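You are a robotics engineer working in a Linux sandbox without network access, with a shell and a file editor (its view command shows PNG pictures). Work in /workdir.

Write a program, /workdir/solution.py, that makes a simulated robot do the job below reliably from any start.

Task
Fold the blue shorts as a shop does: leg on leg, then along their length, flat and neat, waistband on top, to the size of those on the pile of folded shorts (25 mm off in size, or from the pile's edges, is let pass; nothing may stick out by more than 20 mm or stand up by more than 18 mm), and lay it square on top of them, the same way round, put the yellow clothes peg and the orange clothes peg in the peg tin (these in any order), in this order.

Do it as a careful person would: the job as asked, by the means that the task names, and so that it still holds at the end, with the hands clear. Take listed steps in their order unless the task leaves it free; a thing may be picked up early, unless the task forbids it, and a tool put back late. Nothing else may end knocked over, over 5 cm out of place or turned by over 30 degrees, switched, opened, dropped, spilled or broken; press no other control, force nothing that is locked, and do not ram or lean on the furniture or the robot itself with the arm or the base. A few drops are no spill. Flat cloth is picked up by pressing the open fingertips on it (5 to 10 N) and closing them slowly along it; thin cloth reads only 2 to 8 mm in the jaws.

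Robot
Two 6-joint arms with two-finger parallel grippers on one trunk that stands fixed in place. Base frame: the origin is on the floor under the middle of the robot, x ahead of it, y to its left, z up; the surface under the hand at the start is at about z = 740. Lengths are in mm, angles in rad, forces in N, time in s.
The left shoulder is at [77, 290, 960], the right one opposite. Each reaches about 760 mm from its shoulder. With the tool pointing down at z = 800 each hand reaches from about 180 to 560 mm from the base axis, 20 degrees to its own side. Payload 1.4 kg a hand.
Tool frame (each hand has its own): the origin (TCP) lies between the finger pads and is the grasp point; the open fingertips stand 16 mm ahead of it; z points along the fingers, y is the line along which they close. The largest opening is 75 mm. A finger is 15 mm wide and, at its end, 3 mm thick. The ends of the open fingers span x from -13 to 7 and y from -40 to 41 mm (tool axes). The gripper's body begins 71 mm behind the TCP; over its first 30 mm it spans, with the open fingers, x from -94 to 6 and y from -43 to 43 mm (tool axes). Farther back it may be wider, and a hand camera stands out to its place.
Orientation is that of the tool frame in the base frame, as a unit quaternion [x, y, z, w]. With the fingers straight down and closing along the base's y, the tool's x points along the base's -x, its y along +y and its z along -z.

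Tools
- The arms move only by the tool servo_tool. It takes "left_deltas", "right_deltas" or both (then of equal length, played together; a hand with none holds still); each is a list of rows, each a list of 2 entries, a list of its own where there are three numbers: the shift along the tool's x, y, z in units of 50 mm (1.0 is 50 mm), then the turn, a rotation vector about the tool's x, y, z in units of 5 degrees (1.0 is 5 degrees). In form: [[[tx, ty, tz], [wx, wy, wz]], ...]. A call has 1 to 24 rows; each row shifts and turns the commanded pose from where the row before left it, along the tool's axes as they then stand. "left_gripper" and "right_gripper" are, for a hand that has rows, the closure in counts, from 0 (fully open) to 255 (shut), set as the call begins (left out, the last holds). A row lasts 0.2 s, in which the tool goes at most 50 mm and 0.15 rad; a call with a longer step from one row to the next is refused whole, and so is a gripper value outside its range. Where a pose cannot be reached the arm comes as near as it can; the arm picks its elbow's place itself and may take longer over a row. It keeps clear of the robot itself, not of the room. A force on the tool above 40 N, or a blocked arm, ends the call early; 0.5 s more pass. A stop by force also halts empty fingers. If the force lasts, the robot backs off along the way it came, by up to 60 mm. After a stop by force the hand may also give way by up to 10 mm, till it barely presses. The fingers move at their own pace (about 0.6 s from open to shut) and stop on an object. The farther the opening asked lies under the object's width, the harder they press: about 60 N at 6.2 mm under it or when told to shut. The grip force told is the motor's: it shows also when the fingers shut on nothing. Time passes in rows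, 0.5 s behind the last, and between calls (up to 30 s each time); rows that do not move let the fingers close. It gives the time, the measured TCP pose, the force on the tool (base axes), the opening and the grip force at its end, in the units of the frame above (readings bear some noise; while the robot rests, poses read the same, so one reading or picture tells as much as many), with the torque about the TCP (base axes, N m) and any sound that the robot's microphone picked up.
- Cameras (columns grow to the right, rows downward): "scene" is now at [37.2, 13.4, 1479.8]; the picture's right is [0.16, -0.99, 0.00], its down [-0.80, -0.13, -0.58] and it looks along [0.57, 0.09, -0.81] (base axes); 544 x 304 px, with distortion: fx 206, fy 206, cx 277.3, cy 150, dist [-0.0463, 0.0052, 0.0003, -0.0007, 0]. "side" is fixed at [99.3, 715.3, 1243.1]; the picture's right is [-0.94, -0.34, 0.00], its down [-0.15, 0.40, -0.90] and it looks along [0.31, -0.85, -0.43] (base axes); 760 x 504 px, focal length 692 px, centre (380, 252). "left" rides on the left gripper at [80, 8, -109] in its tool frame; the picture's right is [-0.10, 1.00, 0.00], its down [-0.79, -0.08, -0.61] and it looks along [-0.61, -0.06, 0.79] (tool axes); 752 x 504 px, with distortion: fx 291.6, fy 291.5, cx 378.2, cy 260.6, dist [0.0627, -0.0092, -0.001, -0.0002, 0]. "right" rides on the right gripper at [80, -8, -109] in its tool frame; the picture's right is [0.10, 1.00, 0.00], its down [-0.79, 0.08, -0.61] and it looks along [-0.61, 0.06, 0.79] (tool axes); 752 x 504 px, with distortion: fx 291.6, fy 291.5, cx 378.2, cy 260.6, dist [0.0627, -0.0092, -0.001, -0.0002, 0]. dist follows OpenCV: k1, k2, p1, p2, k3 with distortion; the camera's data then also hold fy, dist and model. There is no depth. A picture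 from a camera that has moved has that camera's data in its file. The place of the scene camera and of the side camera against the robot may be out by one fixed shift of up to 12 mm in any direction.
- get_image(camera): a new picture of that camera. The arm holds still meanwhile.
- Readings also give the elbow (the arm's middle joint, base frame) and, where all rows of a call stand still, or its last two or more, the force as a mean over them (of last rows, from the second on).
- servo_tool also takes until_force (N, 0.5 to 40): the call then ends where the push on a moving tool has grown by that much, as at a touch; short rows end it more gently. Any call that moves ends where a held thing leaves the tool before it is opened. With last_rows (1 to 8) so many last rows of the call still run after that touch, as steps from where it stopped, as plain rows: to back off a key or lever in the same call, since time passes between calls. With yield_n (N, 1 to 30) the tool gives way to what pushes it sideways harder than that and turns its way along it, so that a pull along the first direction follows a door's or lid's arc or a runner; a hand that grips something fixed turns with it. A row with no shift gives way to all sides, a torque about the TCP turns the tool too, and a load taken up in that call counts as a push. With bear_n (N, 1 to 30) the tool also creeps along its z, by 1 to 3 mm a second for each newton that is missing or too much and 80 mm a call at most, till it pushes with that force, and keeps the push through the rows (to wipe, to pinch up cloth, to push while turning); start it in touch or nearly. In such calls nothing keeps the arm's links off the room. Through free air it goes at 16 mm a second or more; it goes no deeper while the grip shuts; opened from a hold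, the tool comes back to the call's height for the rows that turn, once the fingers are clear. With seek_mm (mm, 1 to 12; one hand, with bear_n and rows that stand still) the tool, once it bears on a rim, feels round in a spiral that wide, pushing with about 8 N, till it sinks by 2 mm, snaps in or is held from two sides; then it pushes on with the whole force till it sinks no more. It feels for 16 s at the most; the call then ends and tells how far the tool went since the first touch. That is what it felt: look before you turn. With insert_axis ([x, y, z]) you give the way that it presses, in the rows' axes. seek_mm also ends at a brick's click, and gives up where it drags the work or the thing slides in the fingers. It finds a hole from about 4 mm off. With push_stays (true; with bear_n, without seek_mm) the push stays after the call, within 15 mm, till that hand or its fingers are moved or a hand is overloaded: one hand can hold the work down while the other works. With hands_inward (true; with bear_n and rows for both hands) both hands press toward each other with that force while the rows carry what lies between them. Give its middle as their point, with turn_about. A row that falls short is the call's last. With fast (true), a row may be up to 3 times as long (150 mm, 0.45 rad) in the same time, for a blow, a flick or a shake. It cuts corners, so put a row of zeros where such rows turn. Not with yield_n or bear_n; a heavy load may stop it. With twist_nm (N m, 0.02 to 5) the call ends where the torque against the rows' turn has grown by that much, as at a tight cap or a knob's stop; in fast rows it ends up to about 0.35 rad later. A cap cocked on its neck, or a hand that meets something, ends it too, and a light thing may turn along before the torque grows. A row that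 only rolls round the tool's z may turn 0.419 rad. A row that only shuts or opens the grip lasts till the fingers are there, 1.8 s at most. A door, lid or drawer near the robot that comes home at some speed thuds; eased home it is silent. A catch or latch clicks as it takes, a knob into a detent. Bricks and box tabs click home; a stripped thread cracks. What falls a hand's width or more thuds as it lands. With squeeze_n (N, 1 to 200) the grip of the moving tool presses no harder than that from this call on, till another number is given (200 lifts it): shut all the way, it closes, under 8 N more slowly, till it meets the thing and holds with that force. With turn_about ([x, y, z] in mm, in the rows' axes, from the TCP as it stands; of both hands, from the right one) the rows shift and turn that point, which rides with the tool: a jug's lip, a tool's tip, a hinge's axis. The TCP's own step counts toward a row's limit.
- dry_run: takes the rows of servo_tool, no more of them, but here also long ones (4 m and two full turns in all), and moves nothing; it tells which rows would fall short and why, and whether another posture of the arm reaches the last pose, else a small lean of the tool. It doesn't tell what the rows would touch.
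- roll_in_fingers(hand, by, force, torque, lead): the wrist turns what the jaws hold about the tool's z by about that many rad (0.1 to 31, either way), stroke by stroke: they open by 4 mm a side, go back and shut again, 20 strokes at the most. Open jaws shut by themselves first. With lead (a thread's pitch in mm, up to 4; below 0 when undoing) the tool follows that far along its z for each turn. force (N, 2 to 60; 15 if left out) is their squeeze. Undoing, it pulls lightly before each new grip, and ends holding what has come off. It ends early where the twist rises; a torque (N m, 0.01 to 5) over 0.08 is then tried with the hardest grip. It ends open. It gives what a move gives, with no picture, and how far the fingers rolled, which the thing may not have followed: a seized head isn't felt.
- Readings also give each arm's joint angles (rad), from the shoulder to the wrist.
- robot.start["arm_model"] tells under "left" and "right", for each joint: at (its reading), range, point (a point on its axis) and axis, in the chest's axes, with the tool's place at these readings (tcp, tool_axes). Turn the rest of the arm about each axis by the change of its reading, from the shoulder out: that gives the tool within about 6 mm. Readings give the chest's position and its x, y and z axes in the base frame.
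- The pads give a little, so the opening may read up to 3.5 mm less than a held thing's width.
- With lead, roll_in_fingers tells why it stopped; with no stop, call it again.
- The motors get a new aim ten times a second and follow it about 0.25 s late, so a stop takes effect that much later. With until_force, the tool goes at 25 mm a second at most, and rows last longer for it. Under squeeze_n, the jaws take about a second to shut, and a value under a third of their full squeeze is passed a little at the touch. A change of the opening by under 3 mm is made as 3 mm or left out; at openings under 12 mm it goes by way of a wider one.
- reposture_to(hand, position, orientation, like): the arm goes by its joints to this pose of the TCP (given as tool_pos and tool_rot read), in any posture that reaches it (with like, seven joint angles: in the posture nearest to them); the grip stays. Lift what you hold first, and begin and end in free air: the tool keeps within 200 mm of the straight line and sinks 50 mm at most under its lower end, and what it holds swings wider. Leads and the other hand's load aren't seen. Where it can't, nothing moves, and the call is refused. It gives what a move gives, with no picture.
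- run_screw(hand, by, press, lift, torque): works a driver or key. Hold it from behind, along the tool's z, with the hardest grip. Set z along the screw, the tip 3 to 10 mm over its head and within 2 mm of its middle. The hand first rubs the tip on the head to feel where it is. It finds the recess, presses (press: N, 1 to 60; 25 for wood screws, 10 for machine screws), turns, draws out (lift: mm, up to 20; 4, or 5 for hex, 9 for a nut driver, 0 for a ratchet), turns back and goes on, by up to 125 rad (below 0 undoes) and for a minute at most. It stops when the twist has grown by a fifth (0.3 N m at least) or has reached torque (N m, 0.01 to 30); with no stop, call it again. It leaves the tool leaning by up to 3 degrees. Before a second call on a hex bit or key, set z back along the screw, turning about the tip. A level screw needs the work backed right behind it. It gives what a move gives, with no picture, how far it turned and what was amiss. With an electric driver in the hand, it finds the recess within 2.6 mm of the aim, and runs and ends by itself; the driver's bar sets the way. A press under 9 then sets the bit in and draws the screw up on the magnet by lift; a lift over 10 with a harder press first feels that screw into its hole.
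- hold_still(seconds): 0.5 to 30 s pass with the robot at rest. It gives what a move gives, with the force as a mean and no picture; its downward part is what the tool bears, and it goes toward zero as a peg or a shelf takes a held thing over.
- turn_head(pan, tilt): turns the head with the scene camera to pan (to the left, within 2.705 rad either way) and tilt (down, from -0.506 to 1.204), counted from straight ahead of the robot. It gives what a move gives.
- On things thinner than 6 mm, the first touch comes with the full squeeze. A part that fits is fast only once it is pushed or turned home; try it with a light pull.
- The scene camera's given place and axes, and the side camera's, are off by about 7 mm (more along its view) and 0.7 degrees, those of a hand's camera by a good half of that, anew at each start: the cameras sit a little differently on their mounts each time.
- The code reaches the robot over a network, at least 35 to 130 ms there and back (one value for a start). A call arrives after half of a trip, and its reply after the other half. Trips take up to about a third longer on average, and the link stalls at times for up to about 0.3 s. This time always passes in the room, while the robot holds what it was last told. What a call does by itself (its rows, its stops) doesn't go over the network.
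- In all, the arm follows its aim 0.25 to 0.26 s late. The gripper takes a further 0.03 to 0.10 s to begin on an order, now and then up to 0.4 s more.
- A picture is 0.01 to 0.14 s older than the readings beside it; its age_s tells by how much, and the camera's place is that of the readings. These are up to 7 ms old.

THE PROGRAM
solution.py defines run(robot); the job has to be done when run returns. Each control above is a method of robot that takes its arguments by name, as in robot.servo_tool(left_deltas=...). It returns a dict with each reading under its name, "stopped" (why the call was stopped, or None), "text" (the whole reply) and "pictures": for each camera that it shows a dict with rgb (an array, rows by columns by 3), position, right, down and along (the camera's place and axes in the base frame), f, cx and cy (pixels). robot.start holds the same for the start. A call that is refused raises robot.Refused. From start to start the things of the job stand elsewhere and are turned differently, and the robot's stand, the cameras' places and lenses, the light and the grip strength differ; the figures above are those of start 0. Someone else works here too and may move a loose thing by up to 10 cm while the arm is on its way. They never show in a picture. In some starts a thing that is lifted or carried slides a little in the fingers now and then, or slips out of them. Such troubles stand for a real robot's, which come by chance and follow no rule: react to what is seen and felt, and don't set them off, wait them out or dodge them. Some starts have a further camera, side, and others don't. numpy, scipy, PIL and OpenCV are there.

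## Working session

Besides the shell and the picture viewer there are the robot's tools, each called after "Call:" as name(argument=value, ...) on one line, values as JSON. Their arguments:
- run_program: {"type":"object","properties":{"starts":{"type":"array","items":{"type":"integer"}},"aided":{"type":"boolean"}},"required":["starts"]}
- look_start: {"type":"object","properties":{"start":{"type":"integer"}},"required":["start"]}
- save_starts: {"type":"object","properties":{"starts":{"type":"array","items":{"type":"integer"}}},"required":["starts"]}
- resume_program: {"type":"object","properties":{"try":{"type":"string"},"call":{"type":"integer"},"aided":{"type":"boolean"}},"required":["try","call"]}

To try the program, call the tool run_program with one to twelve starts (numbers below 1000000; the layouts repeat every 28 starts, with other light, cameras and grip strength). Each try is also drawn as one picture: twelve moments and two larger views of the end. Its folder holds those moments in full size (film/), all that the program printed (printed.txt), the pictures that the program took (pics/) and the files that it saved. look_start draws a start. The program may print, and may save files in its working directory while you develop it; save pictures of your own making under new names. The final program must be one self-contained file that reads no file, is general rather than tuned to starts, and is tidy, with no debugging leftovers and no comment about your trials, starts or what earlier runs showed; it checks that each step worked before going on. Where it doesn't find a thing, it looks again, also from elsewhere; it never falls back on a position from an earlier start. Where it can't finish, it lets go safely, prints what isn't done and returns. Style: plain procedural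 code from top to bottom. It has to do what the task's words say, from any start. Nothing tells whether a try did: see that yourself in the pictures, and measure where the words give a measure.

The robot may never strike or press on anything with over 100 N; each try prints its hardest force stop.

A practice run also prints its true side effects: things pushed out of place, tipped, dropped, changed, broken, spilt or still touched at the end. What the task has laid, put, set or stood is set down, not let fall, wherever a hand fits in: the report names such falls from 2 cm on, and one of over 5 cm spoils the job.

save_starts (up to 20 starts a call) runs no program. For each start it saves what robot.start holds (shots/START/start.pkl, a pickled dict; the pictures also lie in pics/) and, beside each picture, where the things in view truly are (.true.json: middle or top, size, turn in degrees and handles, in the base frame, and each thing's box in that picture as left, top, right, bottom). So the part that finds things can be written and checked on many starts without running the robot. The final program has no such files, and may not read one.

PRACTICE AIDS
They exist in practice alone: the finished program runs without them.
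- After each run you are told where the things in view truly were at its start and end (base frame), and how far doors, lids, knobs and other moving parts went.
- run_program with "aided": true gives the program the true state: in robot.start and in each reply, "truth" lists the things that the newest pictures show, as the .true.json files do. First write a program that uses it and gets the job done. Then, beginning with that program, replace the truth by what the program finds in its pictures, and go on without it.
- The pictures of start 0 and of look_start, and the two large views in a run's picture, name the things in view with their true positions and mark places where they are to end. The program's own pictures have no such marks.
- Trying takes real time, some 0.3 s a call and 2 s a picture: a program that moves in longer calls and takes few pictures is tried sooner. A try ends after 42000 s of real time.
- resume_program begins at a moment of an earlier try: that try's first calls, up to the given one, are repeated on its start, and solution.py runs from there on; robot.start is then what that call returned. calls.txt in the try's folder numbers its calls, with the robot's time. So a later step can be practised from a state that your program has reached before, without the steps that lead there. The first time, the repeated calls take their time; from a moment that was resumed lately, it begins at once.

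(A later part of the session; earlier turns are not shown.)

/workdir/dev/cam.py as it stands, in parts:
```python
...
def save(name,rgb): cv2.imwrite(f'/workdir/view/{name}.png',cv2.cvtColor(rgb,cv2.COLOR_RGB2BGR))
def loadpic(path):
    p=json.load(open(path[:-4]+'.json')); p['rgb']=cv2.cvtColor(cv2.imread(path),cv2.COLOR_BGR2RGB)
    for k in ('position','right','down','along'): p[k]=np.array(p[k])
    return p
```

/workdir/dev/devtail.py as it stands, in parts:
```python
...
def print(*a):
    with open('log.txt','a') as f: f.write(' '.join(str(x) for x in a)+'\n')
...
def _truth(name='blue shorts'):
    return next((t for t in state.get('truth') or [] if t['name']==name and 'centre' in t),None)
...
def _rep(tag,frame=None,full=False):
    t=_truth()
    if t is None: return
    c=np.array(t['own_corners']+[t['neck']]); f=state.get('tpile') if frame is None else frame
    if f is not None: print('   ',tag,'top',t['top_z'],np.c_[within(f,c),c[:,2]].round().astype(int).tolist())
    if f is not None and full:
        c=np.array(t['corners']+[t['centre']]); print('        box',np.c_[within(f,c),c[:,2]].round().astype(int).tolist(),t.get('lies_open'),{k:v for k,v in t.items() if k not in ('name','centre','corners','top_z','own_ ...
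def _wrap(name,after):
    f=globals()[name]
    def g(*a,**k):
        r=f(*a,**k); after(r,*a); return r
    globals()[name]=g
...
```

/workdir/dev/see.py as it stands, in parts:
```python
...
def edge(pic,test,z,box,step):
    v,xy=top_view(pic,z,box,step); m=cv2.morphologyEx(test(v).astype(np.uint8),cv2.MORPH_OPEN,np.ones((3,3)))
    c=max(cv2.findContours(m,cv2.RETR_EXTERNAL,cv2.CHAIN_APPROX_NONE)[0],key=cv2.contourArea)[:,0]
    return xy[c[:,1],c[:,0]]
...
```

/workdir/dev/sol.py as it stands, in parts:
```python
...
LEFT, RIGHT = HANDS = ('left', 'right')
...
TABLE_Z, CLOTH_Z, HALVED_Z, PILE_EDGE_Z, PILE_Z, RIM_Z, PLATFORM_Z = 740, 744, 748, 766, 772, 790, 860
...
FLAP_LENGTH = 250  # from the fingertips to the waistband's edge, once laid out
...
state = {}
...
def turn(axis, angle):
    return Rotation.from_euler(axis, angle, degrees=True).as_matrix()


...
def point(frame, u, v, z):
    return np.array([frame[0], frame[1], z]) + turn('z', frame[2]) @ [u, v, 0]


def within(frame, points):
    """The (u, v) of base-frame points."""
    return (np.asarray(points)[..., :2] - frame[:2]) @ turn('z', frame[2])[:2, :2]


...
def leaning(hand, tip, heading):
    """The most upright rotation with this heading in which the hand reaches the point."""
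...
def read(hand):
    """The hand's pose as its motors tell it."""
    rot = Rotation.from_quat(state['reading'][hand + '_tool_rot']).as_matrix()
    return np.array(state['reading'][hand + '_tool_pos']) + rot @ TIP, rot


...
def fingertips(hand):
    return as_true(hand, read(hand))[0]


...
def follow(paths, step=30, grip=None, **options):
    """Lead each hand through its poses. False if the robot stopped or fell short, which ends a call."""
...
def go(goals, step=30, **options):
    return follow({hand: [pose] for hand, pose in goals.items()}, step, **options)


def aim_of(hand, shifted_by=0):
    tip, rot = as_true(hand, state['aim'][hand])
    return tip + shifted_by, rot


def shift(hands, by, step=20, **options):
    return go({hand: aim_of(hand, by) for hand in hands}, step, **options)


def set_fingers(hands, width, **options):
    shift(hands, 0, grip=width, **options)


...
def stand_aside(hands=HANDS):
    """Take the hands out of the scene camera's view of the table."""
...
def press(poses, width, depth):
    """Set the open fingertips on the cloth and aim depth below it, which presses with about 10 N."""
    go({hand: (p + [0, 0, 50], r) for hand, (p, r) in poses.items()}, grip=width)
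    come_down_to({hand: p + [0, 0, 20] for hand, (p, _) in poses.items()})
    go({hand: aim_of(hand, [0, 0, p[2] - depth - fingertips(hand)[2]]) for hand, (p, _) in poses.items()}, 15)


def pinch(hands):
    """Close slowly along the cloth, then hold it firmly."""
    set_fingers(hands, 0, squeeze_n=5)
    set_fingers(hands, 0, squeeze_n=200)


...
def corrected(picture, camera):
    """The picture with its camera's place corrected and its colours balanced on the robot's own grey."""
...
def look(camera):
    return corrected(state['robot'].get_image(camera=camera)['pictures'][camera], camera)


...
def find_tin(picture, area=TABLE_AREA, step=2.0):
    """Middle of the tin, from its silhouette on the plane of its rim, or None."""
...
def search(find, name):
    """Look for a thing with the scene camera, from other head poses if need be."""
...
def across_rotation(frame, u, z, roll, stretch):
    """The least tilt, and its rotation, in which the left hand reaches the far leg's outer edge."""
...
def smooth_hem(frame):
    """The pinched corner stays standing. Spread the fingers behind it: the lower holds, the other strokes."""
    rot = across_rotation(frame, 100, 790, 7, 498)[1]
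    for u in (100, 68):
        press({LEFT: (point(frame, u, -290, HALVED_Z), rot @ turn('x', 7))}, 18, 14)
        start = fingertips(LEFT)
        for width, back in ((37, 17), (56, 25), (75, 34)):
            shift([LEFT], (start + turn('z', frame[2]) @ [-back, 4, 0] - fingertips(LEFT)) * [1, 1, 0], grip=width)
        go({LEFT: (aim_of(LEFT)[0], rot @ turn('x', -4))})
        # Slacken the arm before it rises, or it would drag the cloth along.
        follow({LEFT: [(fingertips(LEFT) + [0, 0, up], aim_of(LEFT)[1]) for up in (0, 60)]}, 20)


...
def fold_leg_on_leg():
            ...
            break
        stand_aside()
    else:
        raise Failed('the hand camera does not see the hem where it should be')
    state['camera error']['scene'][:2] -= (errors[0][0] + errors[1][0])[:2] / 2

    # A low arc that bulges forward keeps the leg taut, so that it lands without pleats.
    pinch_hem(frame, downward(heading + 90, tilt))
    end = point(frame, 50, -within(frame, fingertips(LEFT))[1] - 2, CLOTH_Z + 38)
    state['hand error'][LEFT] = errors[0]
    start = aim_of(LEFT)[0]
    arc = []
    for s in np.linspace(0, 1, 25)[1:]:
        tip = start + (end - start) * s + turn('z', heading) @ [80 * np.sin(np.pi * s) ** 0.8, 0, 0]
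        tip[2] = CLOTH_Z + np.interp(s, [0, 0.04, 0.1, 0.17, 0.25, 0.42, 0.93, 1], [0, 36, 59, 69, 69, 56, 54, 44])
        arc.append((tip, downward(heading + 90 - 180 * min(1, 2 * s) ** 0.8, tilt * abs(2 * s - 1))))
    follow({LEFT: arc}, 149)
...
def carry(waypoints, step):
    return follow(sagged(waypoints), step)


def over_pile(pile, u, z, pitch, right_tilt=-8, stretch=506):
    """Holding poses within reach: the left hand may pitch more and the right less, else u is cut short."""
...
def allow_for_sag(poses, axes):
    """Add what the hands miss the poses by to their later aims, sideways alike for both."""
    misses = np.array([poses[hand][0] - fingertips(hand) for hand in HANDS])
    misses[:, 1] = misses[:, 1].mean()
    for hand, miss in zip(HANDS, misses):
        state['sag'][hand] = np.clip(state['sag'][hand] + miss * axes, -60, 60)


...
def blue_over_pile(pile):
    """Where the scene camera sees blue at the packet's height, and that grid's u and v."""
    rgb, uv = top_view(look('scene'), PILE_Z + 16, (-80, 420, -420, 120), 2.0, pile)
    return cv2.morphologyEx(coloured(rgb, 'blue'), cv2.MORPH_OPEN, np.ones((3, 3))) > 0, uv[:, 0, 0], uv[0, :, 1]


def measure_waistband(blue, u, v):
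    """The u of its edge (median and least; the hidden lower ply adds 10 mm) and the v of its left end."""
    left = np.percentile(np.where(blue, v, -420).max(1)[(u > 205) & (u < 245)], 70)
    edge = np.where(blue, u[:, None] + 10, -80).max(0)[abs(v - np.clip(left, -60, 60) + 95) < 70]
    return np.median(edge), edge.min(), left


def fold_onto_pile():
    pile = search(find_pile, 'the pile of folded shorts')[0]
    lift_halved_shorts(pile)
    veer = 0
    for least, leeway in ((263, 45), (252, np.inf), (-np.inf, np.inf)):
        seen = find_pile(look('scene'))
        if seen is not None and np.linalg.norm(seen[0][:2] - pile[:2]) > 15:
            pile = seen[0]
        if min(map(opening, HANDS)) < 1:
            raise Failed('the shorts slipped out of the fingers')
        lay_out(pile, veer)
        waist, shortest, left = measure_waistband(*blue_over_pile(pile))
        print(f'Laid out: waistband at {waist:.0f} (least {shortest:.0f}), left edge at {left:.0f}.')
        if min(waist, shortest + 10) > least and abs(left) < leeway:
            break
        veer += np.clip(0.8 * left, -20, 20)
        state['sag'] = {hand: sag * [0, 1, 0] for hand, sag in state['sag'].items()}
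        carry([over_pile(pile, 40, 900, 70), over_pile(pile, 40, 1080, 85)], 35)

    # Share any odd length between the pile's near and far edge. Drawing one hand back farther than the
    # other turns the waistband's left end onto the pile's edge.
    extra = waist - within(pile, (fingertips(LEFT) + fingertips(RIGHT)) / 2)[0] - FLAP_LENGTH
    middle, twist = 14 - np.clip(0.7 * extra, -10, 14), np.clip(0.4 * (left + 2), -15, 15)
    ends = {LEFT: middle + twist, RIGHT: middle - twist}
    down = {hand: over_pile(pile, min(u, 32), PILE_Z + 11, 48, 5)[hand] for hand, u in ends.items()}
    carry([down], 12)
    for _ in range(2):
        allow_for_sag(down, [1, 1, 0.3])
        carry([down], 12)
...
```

```bash
cd /workdir/dev; diff <(sed -n '/^def fold_leg_on_leg/,/^# ---/p' sol_046.py) <(sed -n '/^def fold_leg_on_leg/,/^# ---/p' sol.py); cat > hl2.py <<'E'
import sys,re,glob,ast,numpy as np,sol as S
R=[]
for d in sorted(sum([glob.glob(f'/workdir/runs/{a}_start*') for a in sys.argv[1:]],[])):
    try: t=open(d+'/log.txt').read()
    except: continue
    r=re.findall(r'true top (\S+) (\[.*\])',t)
    if len(r)<2: continue
    a=np.array(ast.literal_eval(r[-2][1])); b=np.array(ast.literal_eval(r[-1][1])); s=int(d.split('start')[1])
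    fr=np.array(re.findall(r'^flat \[(.*?)\]',t,re.M)[-1].split(),float)
    S.state['hand error']={'left':(np.zeros(3),np.eye(3))}
    tilt=S.across_rotation(fr,85,790,0,492)[0]
    pin=np.array(re.findall(r'^pinch t=\d+ \| l \[(.*?)\] d=\[(.*?)\] Fz=(\S+) w=(\S+)$',t,re.M)[-1][0].split(),float); w=re.findall(r'^pinch t=\d+ \| l \[(.*?)\] d=\[(.*?)\] Fz=(\S+) w=(\S+)$',t,re.M)[-1][3]
    loc=[np.array(x.split(),float) for x in re.findall(r'locate left blue True \[(.*?)\]',t)[:2]]
    R.append([tilt,*(b[0]-a[0])[:2],*(b[1]-b[0])[:2],*(b[2]-b[3])[:2],*S.within(fr,pin),float(w),*(loc[0]-loc[1]),a[0,0],a[4,1],s,int(d[-12:-9])])
R=np.array(R); np.set_printoptions(precision=1,suppress=True,linewidth=200)
print('tilt c1dx c1dy hemx hemy waistx waisty pinu pinv w derr(3) x0 y0')
for r in R[np.lexsort((R[:,-3],R[:,-4],R[:,0]))]: print(' '.join('%5.0f'%x if i!=9 else '%5.1f'%x for i,x in enumerate(r)))
for k,n in ((3,'hemx'),(4,'hemy'),(6,'waisty')):
    A=np.c_[np.ones(len(R)),R[:,0],R[:,7]-R[:,7].mean(),R[:,10],R[:,11]]; ok=abs(R[:,4])<30; c=np.linalg.lstsq(A[ok],R[ok,k],rcond=None)[0]
    print(n,np.round(c,2).tolist(),'sd',R[ok,k].std().round(1),'->',(R[ok,k]-A[ok]@c).std().round(1))
E
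python hl2.py 046 052 054 059
```

```text
17c17
<     start = as_true(LEFT, state['aim'][LEFT])[0]
---
>     start = aim_of(LEFT)[0]
tilt c1dx c1dy hemx hemy waistx waisty pinu pinv w derr(3) x0 y0
    0   -20     6     3     2    -3     4   225   -57   8.3    -8    -4    -1   215   210   620    46
    0   -52     6    19     7    -8    -8   195   -58  10.3    -7   -42     4   215   210   625    46
    0   -11   -11    -5     6    -8    -9   228   -58   8.2    -3     5    -1   215   210   648    52
    0    -9    -1     5    -1    -5    -6   216   -46  10.2    -8    -2    -2   215   210   676    54
    0   -14    -7     0     9    -7     7   214   -42   8.8    -3   -41     3   215   210   681    54
    0   -10    -7     1    13    -4    11   197   -39   8.9    -9   -39    -1   215   210   709    59
    0     3   -10     5     3    -4     2   228   -51   8.5     8     9    -2   215   210   715    59
    0    -2     1    -6    -1   -10   -10   223   -40   6.7     1    22     4   215   260   667    52
    0    -5     4     1   -11    -6   -17   220   -42   7.8    -7    19     4   215   260   695    54
    0    -6     1     1    -1    -5     3   199   -37   8.2   -10    10    -2   265   260   616    46
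    0    -3    -5    12    -2     3    16   219   -45   6.8    -1    12    -2   265   260   629    46
    0   -15     2    -1    12    -7     8   212   -41   5.9   -11   -19    -4   265   260   635    46
    0    -8     4    -3     6    -6     3   218   -32   7.6   -11    10    -1   265   260   644    52
    0    -7     1    -6     4    -7    -9   211   -53   8.8     9    19    -2   265   260   649    52
    0   -13     1    -4    10    -7     2   201   -32   6.3     4   -19    -4   265   260   663    52
    0    11   -10     2     6    -4     5   226   -46  10.0    -7    20     0   265   260   672    54
    0     1    -6    -1     7    -5     6   211   -44   6.2     3   -13    -5   265   260   691    54
    0    13    -9    -4    -1    -5    -4   217   -41   7.3    -9    18    -1   265   260   700    59
    0    -3    -4     6     4    -3    12   204   -42   7.9   -11   -20    -5   265   260   719    59
    0    -4    -2    -6     2   -10    -7   202   -35   7.0    14    17     0   265   260   720    59
    0    -4    -3    -9     7   -11    -8   201   -60   7.2    -1     1    -1   265   310   618    46
    0    -9     1    -3     0    -8    -4   209   -42   7.9     6     7     0   265   310   658    52
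    0    -3    -2     5    -2    -5     0   225   -43   7.3    -4     1    -3   265   310   674    54
    0     2    -4    -6     3   -10    -6   202   -53   8.4     9    10     0   265   310   686    54
    0     3    -5    -4     1    -7    -5   213   -35   6.5    -2     4    -3   265   310   702    59
    0     3    -3     4     3    -4     7   191   -44   7.8     8     3     2   265   310   714    59
    0     9    -5    -4    -1    -8    -9   213   -41   8.9     0    -7    -1   265   360   724    59
   10   -11     2     2    -4    -4    -8   203   -39   9.0     0    23    -2   264   217   624    46
   10    -7    -3    -1     1    -9    -6   213   -52   9.5    -4    32    -3   265   210   647    52
   10    -7    -2     1    -8    -7   -11   203   -51   8.4     0    27    -1   265   210   651    52
   10   -14    -4    -1     2   -10    -4   199   -30   6.7    -7    -1    -5   265   210   671    52
   10     4   -13    12     0    -3     6   210   -54   8.8    13    27    -1   265   210   679    54
   10    -7   -12     2    10    -8     6   200   -38   7.9    -3    -1    -6   265   210   727    59
   10     8   -12    -2   -10     0    -7   221   -57   8.5    -2    33    -1   273   213   708    59
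   15   -11    -5    15     2     2    18   197   -51   7.9     6    35    -3   315   210   632    46
   15    -4   -12    10     9    -2    22   196   -53   9.0     2    39    -3   315   210   660    52
   15   -23   -12    15     6    -2    11   199   -57   6.1    14     6    -4   315   210   665    52
   15     4   -18    15     0    -2    14   225   -65   7.8     4    40    -2   315   210   688    54
   15   -19   -11    21   -14    -3     6   202   -60   7.6     3     0    -1   315   210   693    54
   15     4   -20    13    -9    -4     0   210   -48   7.7     3    -1    -3   315   210   721    59
   20   -13   -12     8    14    -7     5   190   -54   6.3    14    -5     1   315   210   637    46
   25   -53    -6    11    18   -11     3   180   -56   8.2    -4     1    -4   315   160   626    46
   25    -4    -7     5    -6    -6    -6   213   -49   7.0    10    30    -9   315   160   627    46
   25   -43    -2   -14    53   -30    -6   183   -60   4.4    -5     8    -3   315   160   654    52
   25   -31   -10    14    18    -4    14   198   -69   6.6   -12     0    -3   315   160   682    54
   25   -55   -11    36     0     4    25   185   -68   6.6    -7     3    -4   315   160   710    59
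   30   -10    -6     4   -16    -9   -14   181   -55   8.6    -1    24    -6   315   160   642    46
   30    -8   -11    19   -13     1    10   202   -63   6.3     5    42    -8   315   160   683    54
hemx [-0.18, 0.72, 0.06, -0.02, -0.12] sd 8.9 -> 6.7
hemy [3.72, -0.09, -0.11, 0.01, -0.17] sd 7.7 -> 6.6
waisty [-0.49, 0.36, -0.01, -0.05, -0.1] sd 9.6 -> 9.0
```

```bash
cd /workdir/dev; cat > tinm.py <<'E'
import sys,glob,numpy as np,cam,sol as S
S.state['camera error']={'scene':np.zeros(3)}
for a in sys.argv[1:]:
    print(a,end=': ')
    for f in sorted(glob.glob(f'/workdir/runs/{a}/pics/*_scene.png'))[1:]:
        t=S.find_tin(S.corrected(cam.loadpic(f),'scene')); print(f.split('/')[-1][:3],None if t is None else t.astype(int),end=' ')
    print()
E
python tinm.py 060_start744 054_start688 052_start660 046_start632 060_start739 060_start740; ls ../runs/060_start744/pics | grep png | tr '\n' ' '; ls ../runs/060_start744/film
```

```text
060_start744: 003 [ 436 -348] 004 [ 436 -348] 005 [ 436 -348] 057 [ 436 -348] 058 [ 436 -348] 084 [ 434 -348] 092 [ 434 -348] 102 [ 412 -350] 103 [ 412 -350] 104 [ 412 -350] 105 [ 412 -350] 106 [ 412 -350] 135 [ 412 -350] 136 [ 412 -350] 137 [ 412 -350] 
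054_start688: 003 [ 414 -328] 004 [ 414 -328] 005 [ 414 -328] 057 [ 414 -328] 058 [ 414 -328] 087 [ 414 -328] 095 [ 412 -328] 104 [ 384 -326] 
052_start660: 003 [ 434 -318] 004 [ 434 -318] 005 [ 434 -318] 051 [ 434 -318] 052 [ 434 -318] 077 [ 434 -318] 084 [ 432 -316] 093 [ 408 -318] 094 [ 408 -318] 095 [ 408 -318] 096 [ 408 -318] 097 [ 408 -318] 132 [ 408 -318] 133 [ 408 -318] 134 [ 408 -318] 
046_start632: 003 [ 428 -324] 004 [ 428 -324] 005 [ 428 -324] 052 [ 428 -324] 053 [ 428 -324] 077 [ 428 -324] 084 [ 428 -324] 093 [ 412 -324] 094 [ 412 -324] 095 [ 412 -324] 096 [ 412 -324] 130 [ 420 -332] 131 [ 420 -332] 132 [ 420 -332] 
060_start739: 003 [ 390 -370] 004 [ 390 -370] 005 [ 390 -370] 061 [ 390 -370] 062 [ 390 -370] 090 [ 390 -370] 098 [ 390 -370] 107 [ 390 -370] 108 [ 390 -370] 109 [ 390 -370] 110 [ 390 -370] 111 [ 390 -370] 140 [ 388 -372] 141 [ 388 -372] 142 [ 386 -372] 
060_start740: 003 [ 380 -336] 004 [ 380 -336] 005 [ 380 -336] 058 [ 380 -336] 059 [ 380 -336] 087 [ 380 -336] 095 [ 378 -336] 104 [ 380 -336] 105 [ 380 -336] 106 [ 380 -336] 107 [ 380 -336] 108 [ 380 -338] 134 [ 380 -336] 135 [ 380 -336] 136 [ 380 -336] 
000_left.png 000_right.png 000_scene.png 000_side.png 003_scene.png 004_scene.png 005_scene.png 008_left.png 013_left.png 017_left.png 057_scene.png 058_scene.png 061_left.png 062_right.png 066_left.png 067_right.png 071_left.png 072_right.png 084_scene.png 092_scene.png 102_scene.png 103_scene.png 104_scene.png 105_scene.png 106_scene.png 109_right.png 111_right.png 117_right.png 122_right.png 131_right.png 135_scene.png 136_scene.png 137_scene.png 140_right.png 142_right.png 148_right.png 152_right.png 162_right.png 00_0s.png
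01_9s.png
02_30s.png
03_52s.png
04_61s.png
05_86s.png
06_96s.png
07_110s.png
08_112s.png
09_139s.png
10_140s.png
11_169s.png
```

```bash
cd /workdir/dev; python - <<'E'
import cv2,cam,numpy as np
ims=[]
for f in ['060_start744/pics/084_scene.png','060_start744/pics/092_scene.png','060_start744/pics/102_scene.png','054_start688/pics/095_scene.png']:
    p=cam.loadpic('/workdir/runs/'+f); im=p['rgb'][20:260,270:540]; ims.append(cv2.resize(im,None,fx=3,fy=3,interpolation=cv2.INTER_CUBIC))
cam.save('tin16',np.vstack([np.hstack(ims[:2]),np.hstack(ims[2:])]))
E
tail -22 ../runs/054_start688/log.txt; sed -n 76,92p ../runs/060_start744/calls.txt | tr '\n' ';'
```

```text
  down to [-2.  1. -2.] [1. 1. 4.] d [ 5.  5. 10.] [3. 1. 7.]
press t=80 | l [520 159 752] d=[ 8  2 36] Fz=14 w=75.1 | r [531 -52 753] d=[ 8  5 33] Fz=9 w=75.1
pinch t=87 | l [532 150 753] d=[20 -7 36] Fz=10 w=7.8 | r [539 -45 754] d=[15 11 34] Fz=8 w=7.8
hang t=91 | l [ 505   54 1035] d=[ -8  -2 -32] Fz=-4 w=7.4 | r [ 522 -150 1077] d=[ -2  10 -17] Fz=1 w=7.8
  grips [ -24.2 -247.2]
pile [540.9 -99.4  -2.8] true [538.5 -97.9  -3. ]
sag t=94 | l [ 628 -127 1101] d=[ -3   3 -32] Fz=-4 w=7.0 | r [ 625 -336 1124] d=[ 3 16 -9] Fz=1 w=7.8
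   dry every row is in reach
   ?? [[61.81, 0.13], [17.26, 0.06]] []
sag t=98 | l [ 610 -141  833] d=[ -2  -3 -26] Fz=-6 w=7.0 | r [ 602 -344  826] d=[  5  17 -10] Fz=-3 w=7.0
sag t=100 | l [ 564 -137  807] d=[ -4  -4 -21] Fz=-4 w=7.0 | r [ 566 -340  815] d=[15 17  3] Fz=-3 w=7.0
    REP top 823.0 [[234, -287, 780], [210, -293, 771], [285, -170, 790], [288, -176, 778], [273, 15, 783]]
        box [[41, -269, 804], [234, -287, 780], [273, 15, 783], [33, 1, 807], [137, -125, 785]] 0.29 {}
Laid out: waistband at 278 (least 274), left edge at 13.
sag t=101 | l [ 562 -137  803] d=[-2 -4 -1] Fz=-0 w=7.0 | r [ 549 -345  805] d=[24 10 25] Fz=0 w=7.4
sag t=102 | l [ 561 -135  800] d=[-1 -5  2] Fz=-1 w=7.0 | r [ 542 -344  804] d=[27  8 30] Fz=1 w=7.4
release t=104 | l [ 560 -134  797] d=[-1 -6  4] Fz=-0 w=21.8 | r [ 536 -345  799] d=[23  5 31] Fz=5 w=22.2
    REP top 800.0 [[213, -297, 784], [192, -301, 773], [271, -187, 791], [274, -193, 780], [273, -1, 784]]
        box [[213, -297, 784], [273, -1, 784], [18, 5, 782], [-5, -259, 776], [126, -131, 781]] 0.3 {}
On the pile: waistband at 270 (least 268), left edge at 0.
Done: the blue shorts folded square on the pile
end t=110
76 94.2 s servo_tool;77 95.6 s servo_tool;78 95.7 s get_image;79 97.1 s servo_tool;80 98.1 s servo_tool;81 98.8 s servo_tool;82 104.4 s servo_tool;83 106.0 s servo_tool;84 107.2 s servo_tool;85 110.2 s servo_tool;86 110.2 s get_image;87 110.3 s get_image;88 111.0 s get_image;89 111.4 s get_image;90 111.5 s get_image;91 113.0 s servo_tool;92 113.8 s servo_tool;
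```

View /workdir/view/tin16.png

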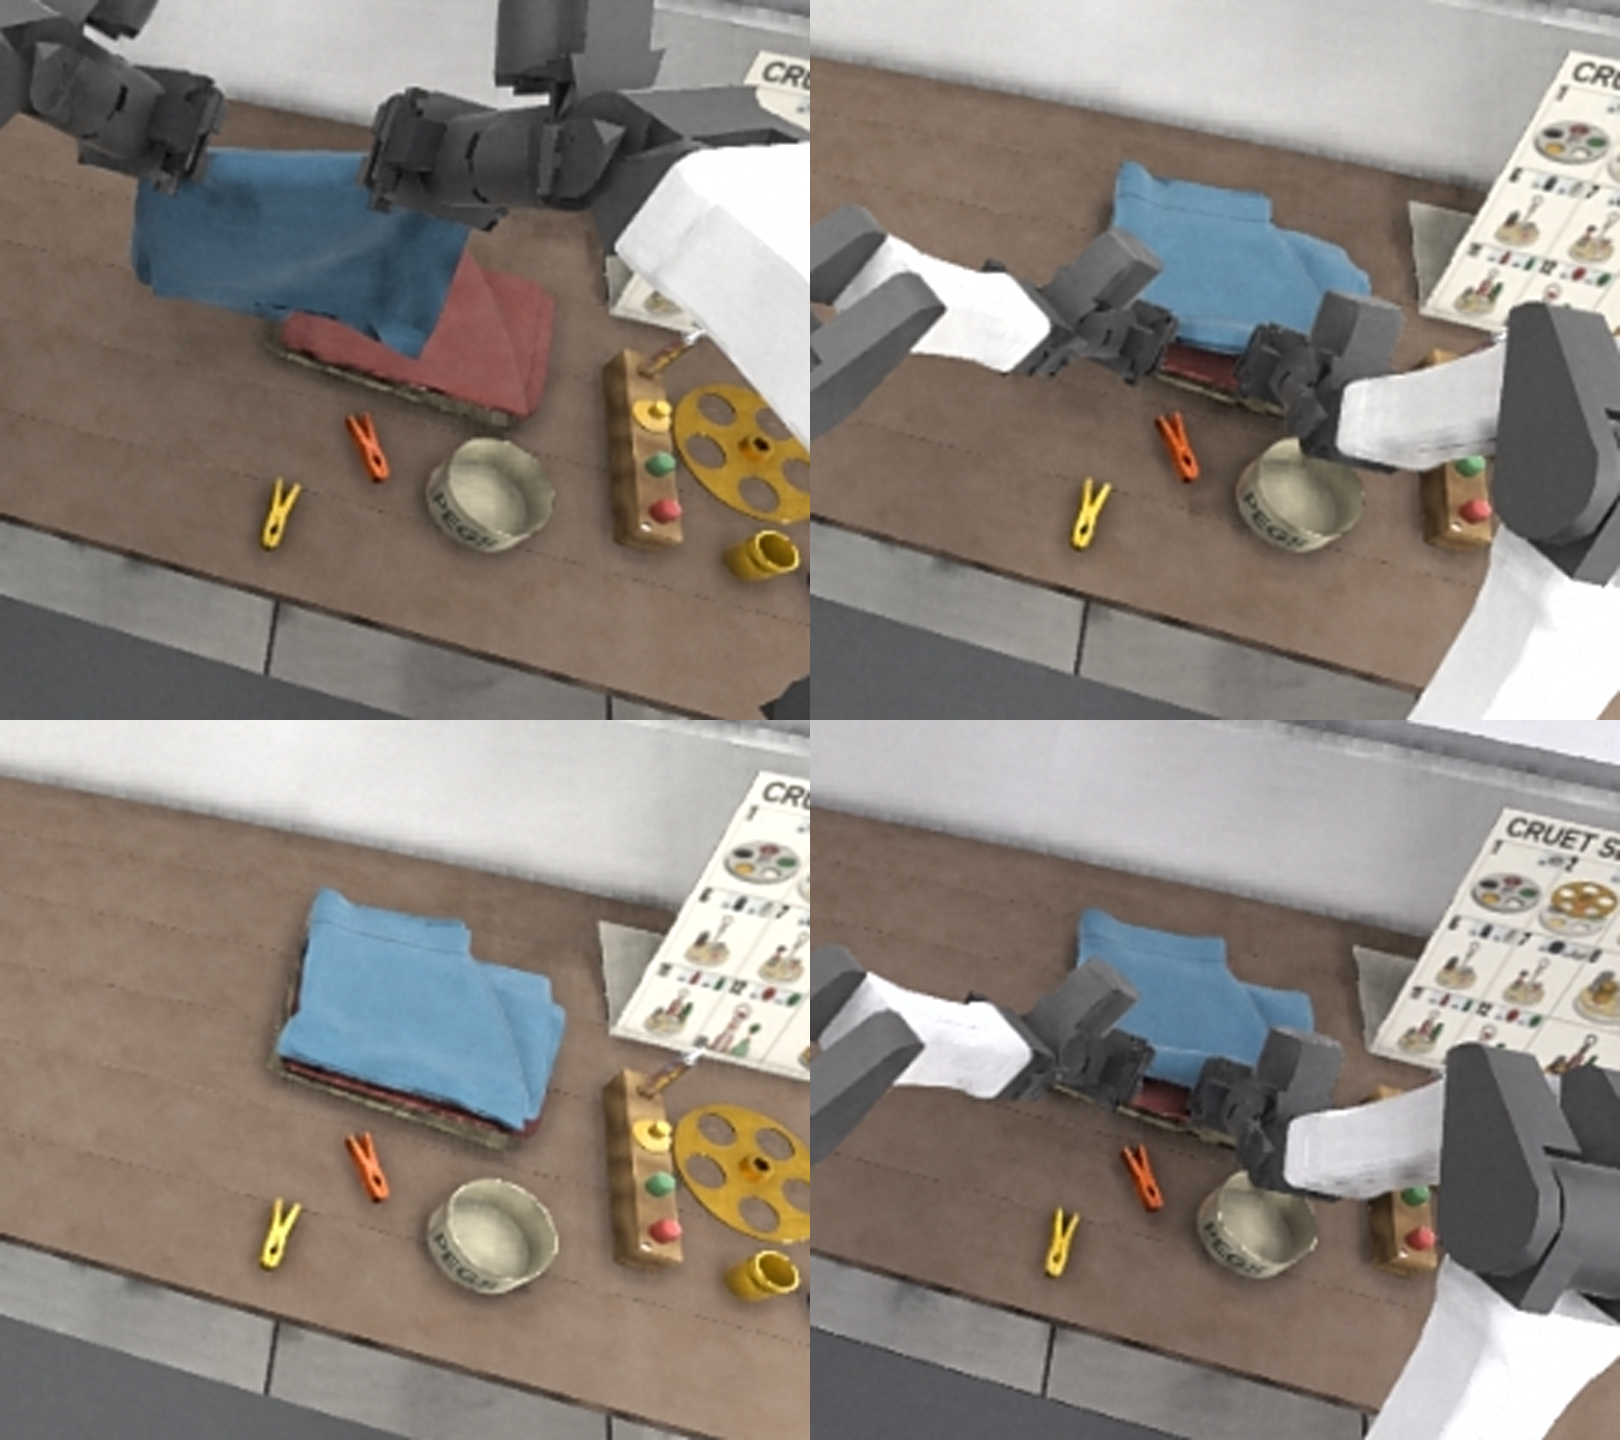

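```bash
cd /workdir/dev; grep -H "^release" ../runs/059_start*/log.txt ../runs/054_start*/log.txt ../runs/052_start660/log.txt | sed 's#../runs/##; s#/log.txt##'; cat mt.sh; diff sol.py ../solution.py && echo same
```

```text
059_start700:release t=108 | l [ 413 -132  795] d=[  4 -18  13] Fz=0 w=22.3 | r [ 408 -336  784] d=[8 1 8] Fz=4 w=21.6
059_start702:release t=100 | l [459 -54 786] d=[  9 -10  18] Fz=2 w=22.1 | r [ 472 -261  790] d=[ 9  6 10] Fz=3 w=21.9
059_start708:release t=123 | l [ 366 -151  793] d=[ 3 -8 18] Fz=2 w=22.3 | r [ 349 -367  793] d=[36 -2 29] Fz=7 w=21.4
059_start709:release t=111 | l [ 507 -128  799] d=[ 3 -6 16] Fz=2 w=22.1 | r [ 497 -342  792] d=[ 7  4 10] Fz=3 w=22.3
059_start710:release t=102 | l [ 554 -195  792] d=[-12 -14  -8] Fz=0 w=21.6 | r [ 549 -400  789] d=[7 4 4] Fz=-1 w=22.2
059_start714:release t=101 | l [522 -27 790] d=[ 5 -5  5] Fz=-0 w=22.3 | r [ 504 -238  790] d=[7 7 7] Fz=-0 w=22.0
059_start715:release t=109 | l [ 398 -132  789] d=[-22   1 -28] Fz=3 w=22.1 | r [ 374 -356  784] d=[14  0 14] Fz=8 w=22.1
059_start719:release t=112 | l [510 -95 790] d=[ 2 -4 -1] Fz=-1 w=22.2 | r [ 486 -310  791] d=[ 9  4 12] Fz=2 w=22.0
059_start720:release t=102 | l [547 -87 785] d=[ 1 -4 -9] Fz=-3 w=21.8 | r [ 525 -300  788] d=[7 5 8] Fz=-1 w=21.8
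059_start721:release t=102 | l [ 473 -149  787] d=[  2 -10   1] Fz=-2 w=22.0 | r [ 486 -359  789] d=[11  2 16] Fz=3 w=22.0
059_start724:release t=112 | l [517  -2 794] d=[ 5 -5 12] Fz=2 w=21.6 | r [ 520 -211  789] d=[6 8 8] Fz=0 w=22.6
059_start727:release t=111 | l [ 457 -149  798] d=[ -1 -10  12] Fz=2 w=22.4 | r [ 442 -360  789] d=[12  2 14] Fz=5 w=22.0
054_start672:release t=112 | l [ 417 -128  800] d=[  5 -14  17] Fz=0 w=21.6 | r [ 412 -336  784] d=[7 1 7] Fz=3 w=22.4
054_start674:release t=96 | l [458 -54 793] d=[ 6 -8 15] Fz=2 w=22.1 | r [ 469 -263  793] d=[ 8  7 12] Fz=2 w=21.8
054_start676:release t=111 | l [ 389 -149  794] d=[-2 -9 10] Fz=1 w=22.4 | r [ 372 -362  786] d=[7 0 6] Fz=2 w=21.8
054_start679:release t=105 | l [ 484 -137  790] d=[-1 -4 -5] Fz=-1 w=22.0 | r [ 496 -350  789] d=[6 5 2] Fz=-2 w=21.7
054_start681:release t=135 | l [ 512 -127  793] d=[-3 -6 10] Fz=2 w=22.0 | r [ 512 -341  795] d=[12  4 12] Fz=2 w=22.5
054_start682:release t=116 | l [ 566 -185  803] d=[-4 -9 13] Fz=1 w=21.8 | r [ 548 -396  791] d=[2 4 0] Fz=1 w=21.8
054_start683:release t=106 | l [ 534 -220  786] d=[0 0 0] Fz=-0 w=22.1 | r [ 526 -425  786] d=[7 4 0] Fz=-2 w=21.6
054_start686:release t=114 | l [518 -32 794] d=[  6 -10   9] Fz=-0 w=21.6 | r [ 503 -236  792] d=[ 9  8 12] Fz=2 w=21.6
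054_start688:release t=104 | l [ 560 -134  797] d=[-1 -6  4] Fz=-0 w=21.8 | r [ 536 -345  799] d=[23  5 31] Fz=5 w=22.2
054_start691:release t=114 | l [539 -98 794] d=[-5 -9 13] Fz=4 w=22.4 | r [ 506 -305  781] d=[13  6 17] Fz=4 w=22.1
054_start693:release t=106 | l [ 479 -148  793] d=[ 2 -9  9] Fz=-1 w=21.6 | r [ 483 -358  792] d=[8 4 7] Fz=0 w=21.6
054_start695:release t=102 | l [ 389 -113  790] d=[-19   1 -19] Fz=2 w=21.6 | r [ 378 -332  785] d=[8 5 7] Fz=2 w=22.0
052_start660:release t=91 | l [ 562 -121  803] d=[ 2 -3 11] Fz=1 w=22.1 | r [ 527 -333  799] d=[19  6 22] Fz=2 w=21.8
mkdir -p /tmp/mock; cd /tmp/mock; python - "$@" <<'P'
import sys; sys.path.insert(0,'/workdir/dev')
import m2
for i in sys.argv[1:]: m2.go(int(i),'/workdir/solution.py')
P
same
```

```bash
cd /workdir/dev; cp sol.py sol_060.py; python - <<'E'
s=open('sol.py').read()
def rep(a,b):
    global s
    assert s.count(a)==1,a
    s=s.replace(a,b)
rep('''def pinch(hands):
''','''def lift_off(hand, height):
    """Slacken the pressing arm before it rises, or it would drag the cloth along."""
    follow({hand: [(fingertips(hand) + [0, 0, up], aim_of(hand)[1]) for up in (0, height)]}, 20)


def pinch(hands):
''')
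rep('''        # Slacken the arm before it rises, or it would drag the cloth along.
        follow({LEFT: [(fingertips(LEFT) + [0, 0, up], aim_of(LEFT)[1]) for up in (0, 60)]}, 20)
''','''        lift_off(LEFT, 60)
''')
rep("end = point(frame, 50, -within","end = point(frame, 50 - 0.4 * tilt, -within")
rep('''def fold_onto_pile():
    pile = search(find_pile, 'the pile of folded shorts')[0]
''','''def set_down(pile, waist, left):
    """Share any odd length between the pile's near and far edge, and let go. Gives the left hand's (u, v) there.

    Drawing one hand back farther than the other turns the waistband's left end onto the pile's edge.
    The right hand is pitched less, to keep its body above a tin that stands close to the pile.
    """
    extra = waist - within(pile, (fingertips(LEFT) + fingertips(RIGHT)) / 2)[0] - FLAP_LENGTH
    middle, twist = 14 - np.clip(0.7 * extra, -10, 14), np.clip(0.4 * (left + 2), -15, 15)
    down = {hand: over_pile(pile, min(u, 32), PILE_Z + 11, pitch, 5)[hand]
            for hand, u, pitch in ((LEFT, middle + twist, 48), (RIGHT, middle - twist, 39))}
    carry([down], 12)
    for _ in range(2):
        allow_for_sag(down, [1, 1, 0.3])
        carry([down], 12)
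    set_fingers(HANDS, 22)
    corner = within(pile, fingertips(LEFT))
    shift(HANDS, turn('z', pile[2]) @ [-45, 0, 55], 15)
    shift(HANDS, np.array([-30, 0, 90]), 45)
    return corner


def pat_flat(pile, corner):
    """The corner in which both folds meet stands up. Press the cloth down on either side of it."""
    for beside in ((22, 14), (-8, -35)):
        tip = point(pile, *(corner + beside), PILE_Z + 26)
        rot = leaning(LEFT, tip + [0, 0, 60], -45)
        go({LEFT: (tip + [-10, 10, 65], rot)}, 100, grip=8)
        press({LEFT: (tip, rot)}, 8, 46)
        lift_off(LEFT, 70)


def fold_onto_pile():
    pile = search(find_pile, 'the pile of folded shorts')[0]
''')
a=s.index("\n    # Share any odd length between the pile's near and far edge. Drawing"); b=s.index("    waist, shortest, left = measure_waistband(*blue_over_pile(pile))\n    print(f'On the pile")
s=s[:a]+'''    corner = set_down(pile, waist, left)
    stand_aside([RIGHT])
    pat_flat(pile, corner)
    stand_aside()
'''+s[b:]
open('sol.py','w').write(s)
E
diff sol_060.py sol.py | head -90
cat > pattail.py <<'E'

def pegs_in_order(): return ()
def _pat(tag):
    look('scene'); _rep(tag,full=True); t=_truth('peg tin'); print('    tin',t and t['centre'])
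_wrap('set_down',lambda r,*a:(state.update(patting=1),_pat('DOWN')))
_wrap('lift_off',lambda r,*a:_pat('PAT') if state.get('patting') else None)
E
cat sol.py devtail.py pattail.py > ../solution.py; timeout 500 bash mt.sh 9 10 | tail -5; tail -32 /tmp/mock/log.txt
```

```text
227a228,232
> def lift_off(hand, height):
>     """Slacken the pressing arm before it rises, or it would drag the cloth along."""
>     follow({hand: [(fingertips(hand) + [0, 0, up], aim_of(hand)[1]) for up in (0, height)]}, 20)
> 
> 
556,557c561
<         # Slacken the arm before it rises, or it would drag the cloth along.
<         follow({LEFT: [(fingertips(LEFT) + [0, 0, up], aim_of(LEFT)[1]) for up in (0, 60)]}, 20)
---
>         lift_off(LEFT, 60)
590c594
<     end = point(frame, 50, -within(frame, fingertips(LEFT))[1] - 2, CLOTH_Z + 38)
---
>     end = point(frame, 50 - 0.4 * tilt, -within(frame, fingertips(LEFT))[1] - 2, CLOTH_Z + 38)
750a755,785
> def set_down(pile, waist, left):
>     """Share any odd length between the pile's near and far edge, and let go. Gives the left hand's (u, v) there.
> 
>     Drawing one hand back farther than the other turns the waistband's left end onto the pile's edge.
>     The right hand is pitched less, to keep its body above a tin that stands close to the pile.
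>     """
>     extra = waist - within(pile, (fingertips(LEFT) + fingertips(RIGHT)) / 2)[0] - FLAP_LENGTH
>     middle, twist = 14 - np.clip(0.7 * extra, -10, 14), np.clip(0.4 * (left + 2), -15, 15)
>     down = {hand: over_pile(pile, min(u, 32), PILE_Z + 11, pitch, 5)[hand]
>             for hand, u, pitch in ((LEFT, middle + twist, 48), (RIGHT, middle - twist, 39))}
>     carry([down], 12)
>     for _ in range(2):
>         allow_for_sag(down, [1, 1, 0.3])
>         carry([down], 12)
>     set_fingers(HANDS, 22)
>     corner = within(pile, fingertips(LEFT))
>     shift(HANDS, turn('z', pile[2]) @ [-45, 0, 55], 15)
>     shift(HANDS, np.array([-30, 0, 90]), 45)
>     return corner
> 
> 
> def pat_flat(pile, corner):
>     """The corner in which both folds meet stands up. Press the cloth down on either side of it."""
>     for beside in ((22, 14), (-8, -35)):
>         tip = point(pile, *(corner + beside), PILE_Z + 26)
>         rot = leaning(LEFT, tip + [0, 0, 60], -45)
>         go({LEFT: (tip + [-10, 10, 65], rot)}, 100, grip=8)
>         press({LEFT: (tip, rot)}, 8, 46)
>         lift_off(LEFT, 70)
> 
> 
769,782c804,806
< 
<     # Share any odd length between the pile's near and far edge. Drawing one hand back farther than the
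<     # other turns the waistband's left end onto the pile's edge.
<     extra = waist - within(pile, (fingertips(LEFT) + fingertips(RIGHT)) / 2)[0] - FLAP_LENGTH
<     middle, twist = 14 - np.clip(0.7 * extra, -10, 14), np.clip(0.4 * (left + 2), -15, 15)
<     ends = {LEFT: middle + twist, RIGHT: middle - twist}
<     down = {hand: over_pile(pile, min(u, 32), PILE_Z + 11, 48, 5)[hand] for hand, u in ends.items()}
<     carry([down], 12)
<     for _ in range(2):
<         allow_for_sag(down, [1, 1, 0.3])
<         carry([down], 12)
<     set_fingers(HANDS, 22)
<     shift(HANDS, turn('z', pile[2]) @ [-45, 0, 55], 15)
<     shift(HANDS, np.array([-30, 0, 90]), 45)
---
>     corner = set_down(pile, waist, left)
>     stand_aside([RIGHT])
>     pat_flat(pile, corner)
9 t 109 calls 104 pics 21 {'post': (50, 71, 'c'), 'stand': (72, 83, 'c')} []
10 t 109 calls 104 pics 21 {'post': (65, 71, 'c'), 'stand': (67, 87, 'c')} []
Not done: the blue shorts folded square on the pile (cannot find the flat blue shorts)
pick yellow [316.2 -93.2 -11. ] None t=18 | r [ 328 -100  744] d=[0 0 8] Fz=-0 w=7.0
pick yellow [316.2 -93.2 -11. ] None t=28 | r [ 328 -100  744] d=[0 0 8] Fz=-0 w=7.0
pick yellow [316.2 -93.2 -11. ] None t=39 | r [ 328 -100  744] d=[0 0 8] Fz=-0 w=7.0
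pick yellow [316.2 -93.2 -11. ] None t=49 | r [ 328 -100  744] d=[0 0 8] Fz=-0 w=7.0
pick yellow [316.2 -93.2 -11. ] None t=59 | r [ 328 -100  744] d=[0 0 8] Fz=-0 w=7.0
Not done: the yellow peg in the tin
pick orange [ 325.7 -155.     7.5] None t=69 | r [ 333 -162  744] d=[0 0 8] Fz=-0 w=7.0
pick orange [ 325.7 -155.     7.5] None t=78 | r [ 333 -162  744] d=[0 0 8] Fz=-0 w=7.0
pick orange [ 325.7 -155.     7.5] None t=88 | r [ 333 -162  744] d=[0 0 8] Fz=-0 w=7.0
pick orange [ 325.7 -155.     7.5] None t=98 | r [ 333 -162  744] d=[0 0 8] Fz=-0 w=7.0
pick orange [ 325.7 -155.     7.5] None t=107 | r [ 333 -162  744] d=[0 0 8] Fz=-0 w=7.0
Not done: the orange peg in the tin
end t=111
```

```bash
cd /workdir/dev; sed -i 's/(RIGHT, middle - twist, 39)/(RIGHT, middle - twist, 38)/' sol.py; cat sol.py devtail.py pattail.py > ../solution.py; rm -f /tmp/mock/log.txt; timeout 500 bash mt.sh 9 10 | tail -5; ls -la /tmp/mock; grep -n "log\|chdir" m2.py | head; tail -32 /tmp/mock/log.txt
```

```text
9 t 109 calls 104 pics 21 {'post': (50, 71, 'c'), 'stand': (74, 87, 'c')} []
10 t 109 calls 104 pics 21 {'post': (65, 71, 'c'), 'stand': (68, 87, 'c')} []
total 8
drwxr-xr-x 2 agent agent 4096 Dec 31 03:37 .
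drwxrwxrwt 5 root  root  4096 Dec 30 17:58 ..tail: cannot open '/tmp/mock/log.txt' for reading: No such file or directory
```

```bash
cd /workdir/dev; cat m2.py | cut -c1-220; ls -lat /tmp/*.txt /workdir/dev/log.txt /workdir/log.txt 2>/dev/null
```

```text
"""motion smoke test of sol.py with perception stubbed from the truth"""
import sys,os,numpy as np,cam,mock,clr
np.set_printoptions(precision=0,suppress=True,linewidth=200)
def go(i,path='/workdir/dev/sol.py'):
    S=mock.module(path); T=cam.truth(i); r=mock.Mock(i)
    c=np.array(T['blue shorts']['own_corners'])[:2,:2].mean(0); fl=np.array([max(c[0],215),c[1],0.])
    p=T.get('folded red shorts') or {14:dict(centre=[610,-185],yaw=-88),16:dict(centre=[660,-275],yaw=-88),24:dict(centre=[630,-130],yaw=-88)}[i]; pile=np.array([*S.point((*p['centre'][:2],p['yaw']+90),-139,158,0)[:2],p[
    peg={k:np.array([*T[k+' clothes peg']['centre'][:2],T[k+' clothes peg']['yaw']]) for k in ('yellow','orange')}
    tin=np.array(T['peg tin']['centre'][:2])
    ol=np.array(S.LEG_ON_LEG,float); e=np.vstack([np.linspace(a,b,30) for a,b in zip(ol,np.roll(ol,-1,0))])+fl[:2]
    S.state['truth']=[]; S.look=lambda c:(r.get_image(camera=c),None)[1]
    S.find_flat_shorts=lambda p:(fl,1,None); S.find_halved_shorts=lambda p:(fl,1,e); S.find_pile=lambda p:(pile,1,None)
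    S.find_peg=lambda p,c,*a:peg[c]; S.find_tin=lambda p,*a:tin; S.hem_in_view=lambda f:True
    S.align_hand_camera=lambda h:S.look(h); S.locate_hand=lambda h,*a:True; S.edge_view=lambda h,*a:(S.look(h),[0])
    n=[0]
    def mp(p):
        n[0]+=1; return (260 if n[0]==1 else 285,270,25 if n[0]==1 else 0)
    S.measure_waistband=mp; S.blue_over_pile=lambda p:(S.look('scene'),); S.peg_ahead=lambda *a:(-15,np.array([1.,0,0]))
    S.lies_in_tin=lambda *a:False if sys._getframe(1).f_code.co_name=='put_peg_away' else True
    pp=S.pick_up_peg
    def pick(*a):
        r.held=lambda h:20.; return pp(*a)
    S.pick_up_peg=pick
    out=[]; S.print=lambda *a:out.append(' '.join(map(str,a)))
    S.state['tpile']=pile; S.state['truth']=r.start['truth']; S.run(r); [print(o) for o in out if 'Traceback' in o or os.environ.get('V')]
    print(i,'t',round(r.t),'calls',r.n,'pics',r.np,clr.clearance(r.trace,i),[o for o in out if 'Not' in o]); 
    for w in r.warn: print('     ',w)
    return r
if __name__=='__main__':
    for i in map(int,sys.argv[1:]): go(i)
```

```bash
cd /workdir/dev; V=1 timeout 500 bash mt.sh 10 | tail -22 | cut -c1-170; timeout 500 bash mt.sh 0 2 4 8 11 12 15 16 19 21 24 26 | cut -c1-170
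```

```text
sag t=85 | l [ 565 -175  802] d=[0 0 0] Fz=0 w=7.0 | r [ 577 -398  802] d=[0 0 0] Fz=0 w=7.0
Laid out: waistband at 285 (least 270), left edge at 0.
sag t=86 | l [ 547 -176  783] d=[0 0 0] Fz=0 w=7.0 | r [ 557 -399  783] d=[0 0 0] Fz=0 w=7.0
sag t=87 | l [ 547 -176  783] d=[0 0 0] Fz=0 w=7.0 | r [ 557 -399  783] d=[0 0 0] Fz=0 w=7.0
release t=89 | l [ 547 -176  783] d=[0 0 0] Fz=0 w=22.05882352941176 | r [ 557 -399  783] d=[0 0 0] Fz=0 w=22.05882352941176
    DOWN top 757.0 [[-221, 9, 746], [-188, 642, 746], [286, 498, 747], [264, 106, 750], [275, 301, 743]]
        box [[-221, 9, 746], [264, 106, 750], [286, 498, 747], [-188, 642, 746], [34, 313, 743]] 1.0 {}
    tin [443.0, -288.0, 765.0]
  down to [0. 0. 0.] d [-0.  0.  0.]
press t=99 | l [ 568 -161  752] d=[0 0 0] Fz=0 w=7.941176470588232
    PAT top 757.0 [[-221, 9, 746], [-188, 642, 746], [286, 498, 747], [264, 106, 750], [275, 301, 743]]
        box [[-221, 9, 746], [264, 106, 750], [286, 498, 747], [-188, 642, 746], [34, 313, 743]] 1.0 {}
    tin [443.0, -288.0, 765.0]
  down to [ 0. -0.  0.] d [-0.  0.  0.]
press t=105 | l [ 541 -211  752] d=[0 0 0] Fz=0 w=7.941176470588232
    PAT top 757.0 [[-221, 9, 746], [-188, 642, 746], [286, 498, 747], [264, 106, 750], [275, 301, 743]]
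        box [[-221, 9, 746], [264, 106, 750], [286, 498, 747], [-188, 642, 746], [34, 313, 743]] 1.0 {}
    tin [443.0, -288.0, 765.0]
On the pile: waistband at 285 (least 270), left edge at 0.
Done: the blue shorts folded square on the pile
end t=109
10 t 109 calls 104 pics 21 {'post': (65, 71, 'c'), 'stand': (68, 87, 'c')} []
0 t 109 calls 104 pics 21 {'post': (110, 71, 'c'), 'stand': (66, 80, 'c')} []
2 t 109 calls 104 pics 21 {'post': (69, 71, 'c'), 'stand': (60, 83, 'c')} []
4 t 109 calls 104 pics 21 {'post': (109, 71, 'c'), 'stand': (71, 80, 'c')} []
8 t 110 calls 104 pics 21 {'post': (63, 71, 'c'), 'stand': (65, 83, 'c')} []
11 t 110 calls 104 pics 21 {'post': (99, 71, 'c'), 'stand': (63, 83, 'c')} []
12 t 110 calls 104 pics 21 {'post': (104, 71, 'c'), 'stand': (66, 80, 'c')} []
15 t 109 calls 104 pics 21 {'post': (102, 71, 'c'), 'stand': (71, 71, 'c')} []
16 t 110 calls 104 pics 21 {'post': (60, 71, 'c'), 'stand': (62, 87, 'c')} []
19 t 109 calls 104 pics 21 {'post': (54, 71, 'c'), 'stand': (64, 87, 'c')} []
21 t 109 calls 104 pics 21 {'post': (104, 71, 'c'), 'stand': (68, 83, 'c')} []
24 t 108 calls 104 pics 21 {'post': (44, 71, 'c'), 'stand': (60, 83, 'c')} []
26 t 110 calls 104 pics 21 {'post': (109, 71, 'c'), 'stand': (72, 71, 'c')} []
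```

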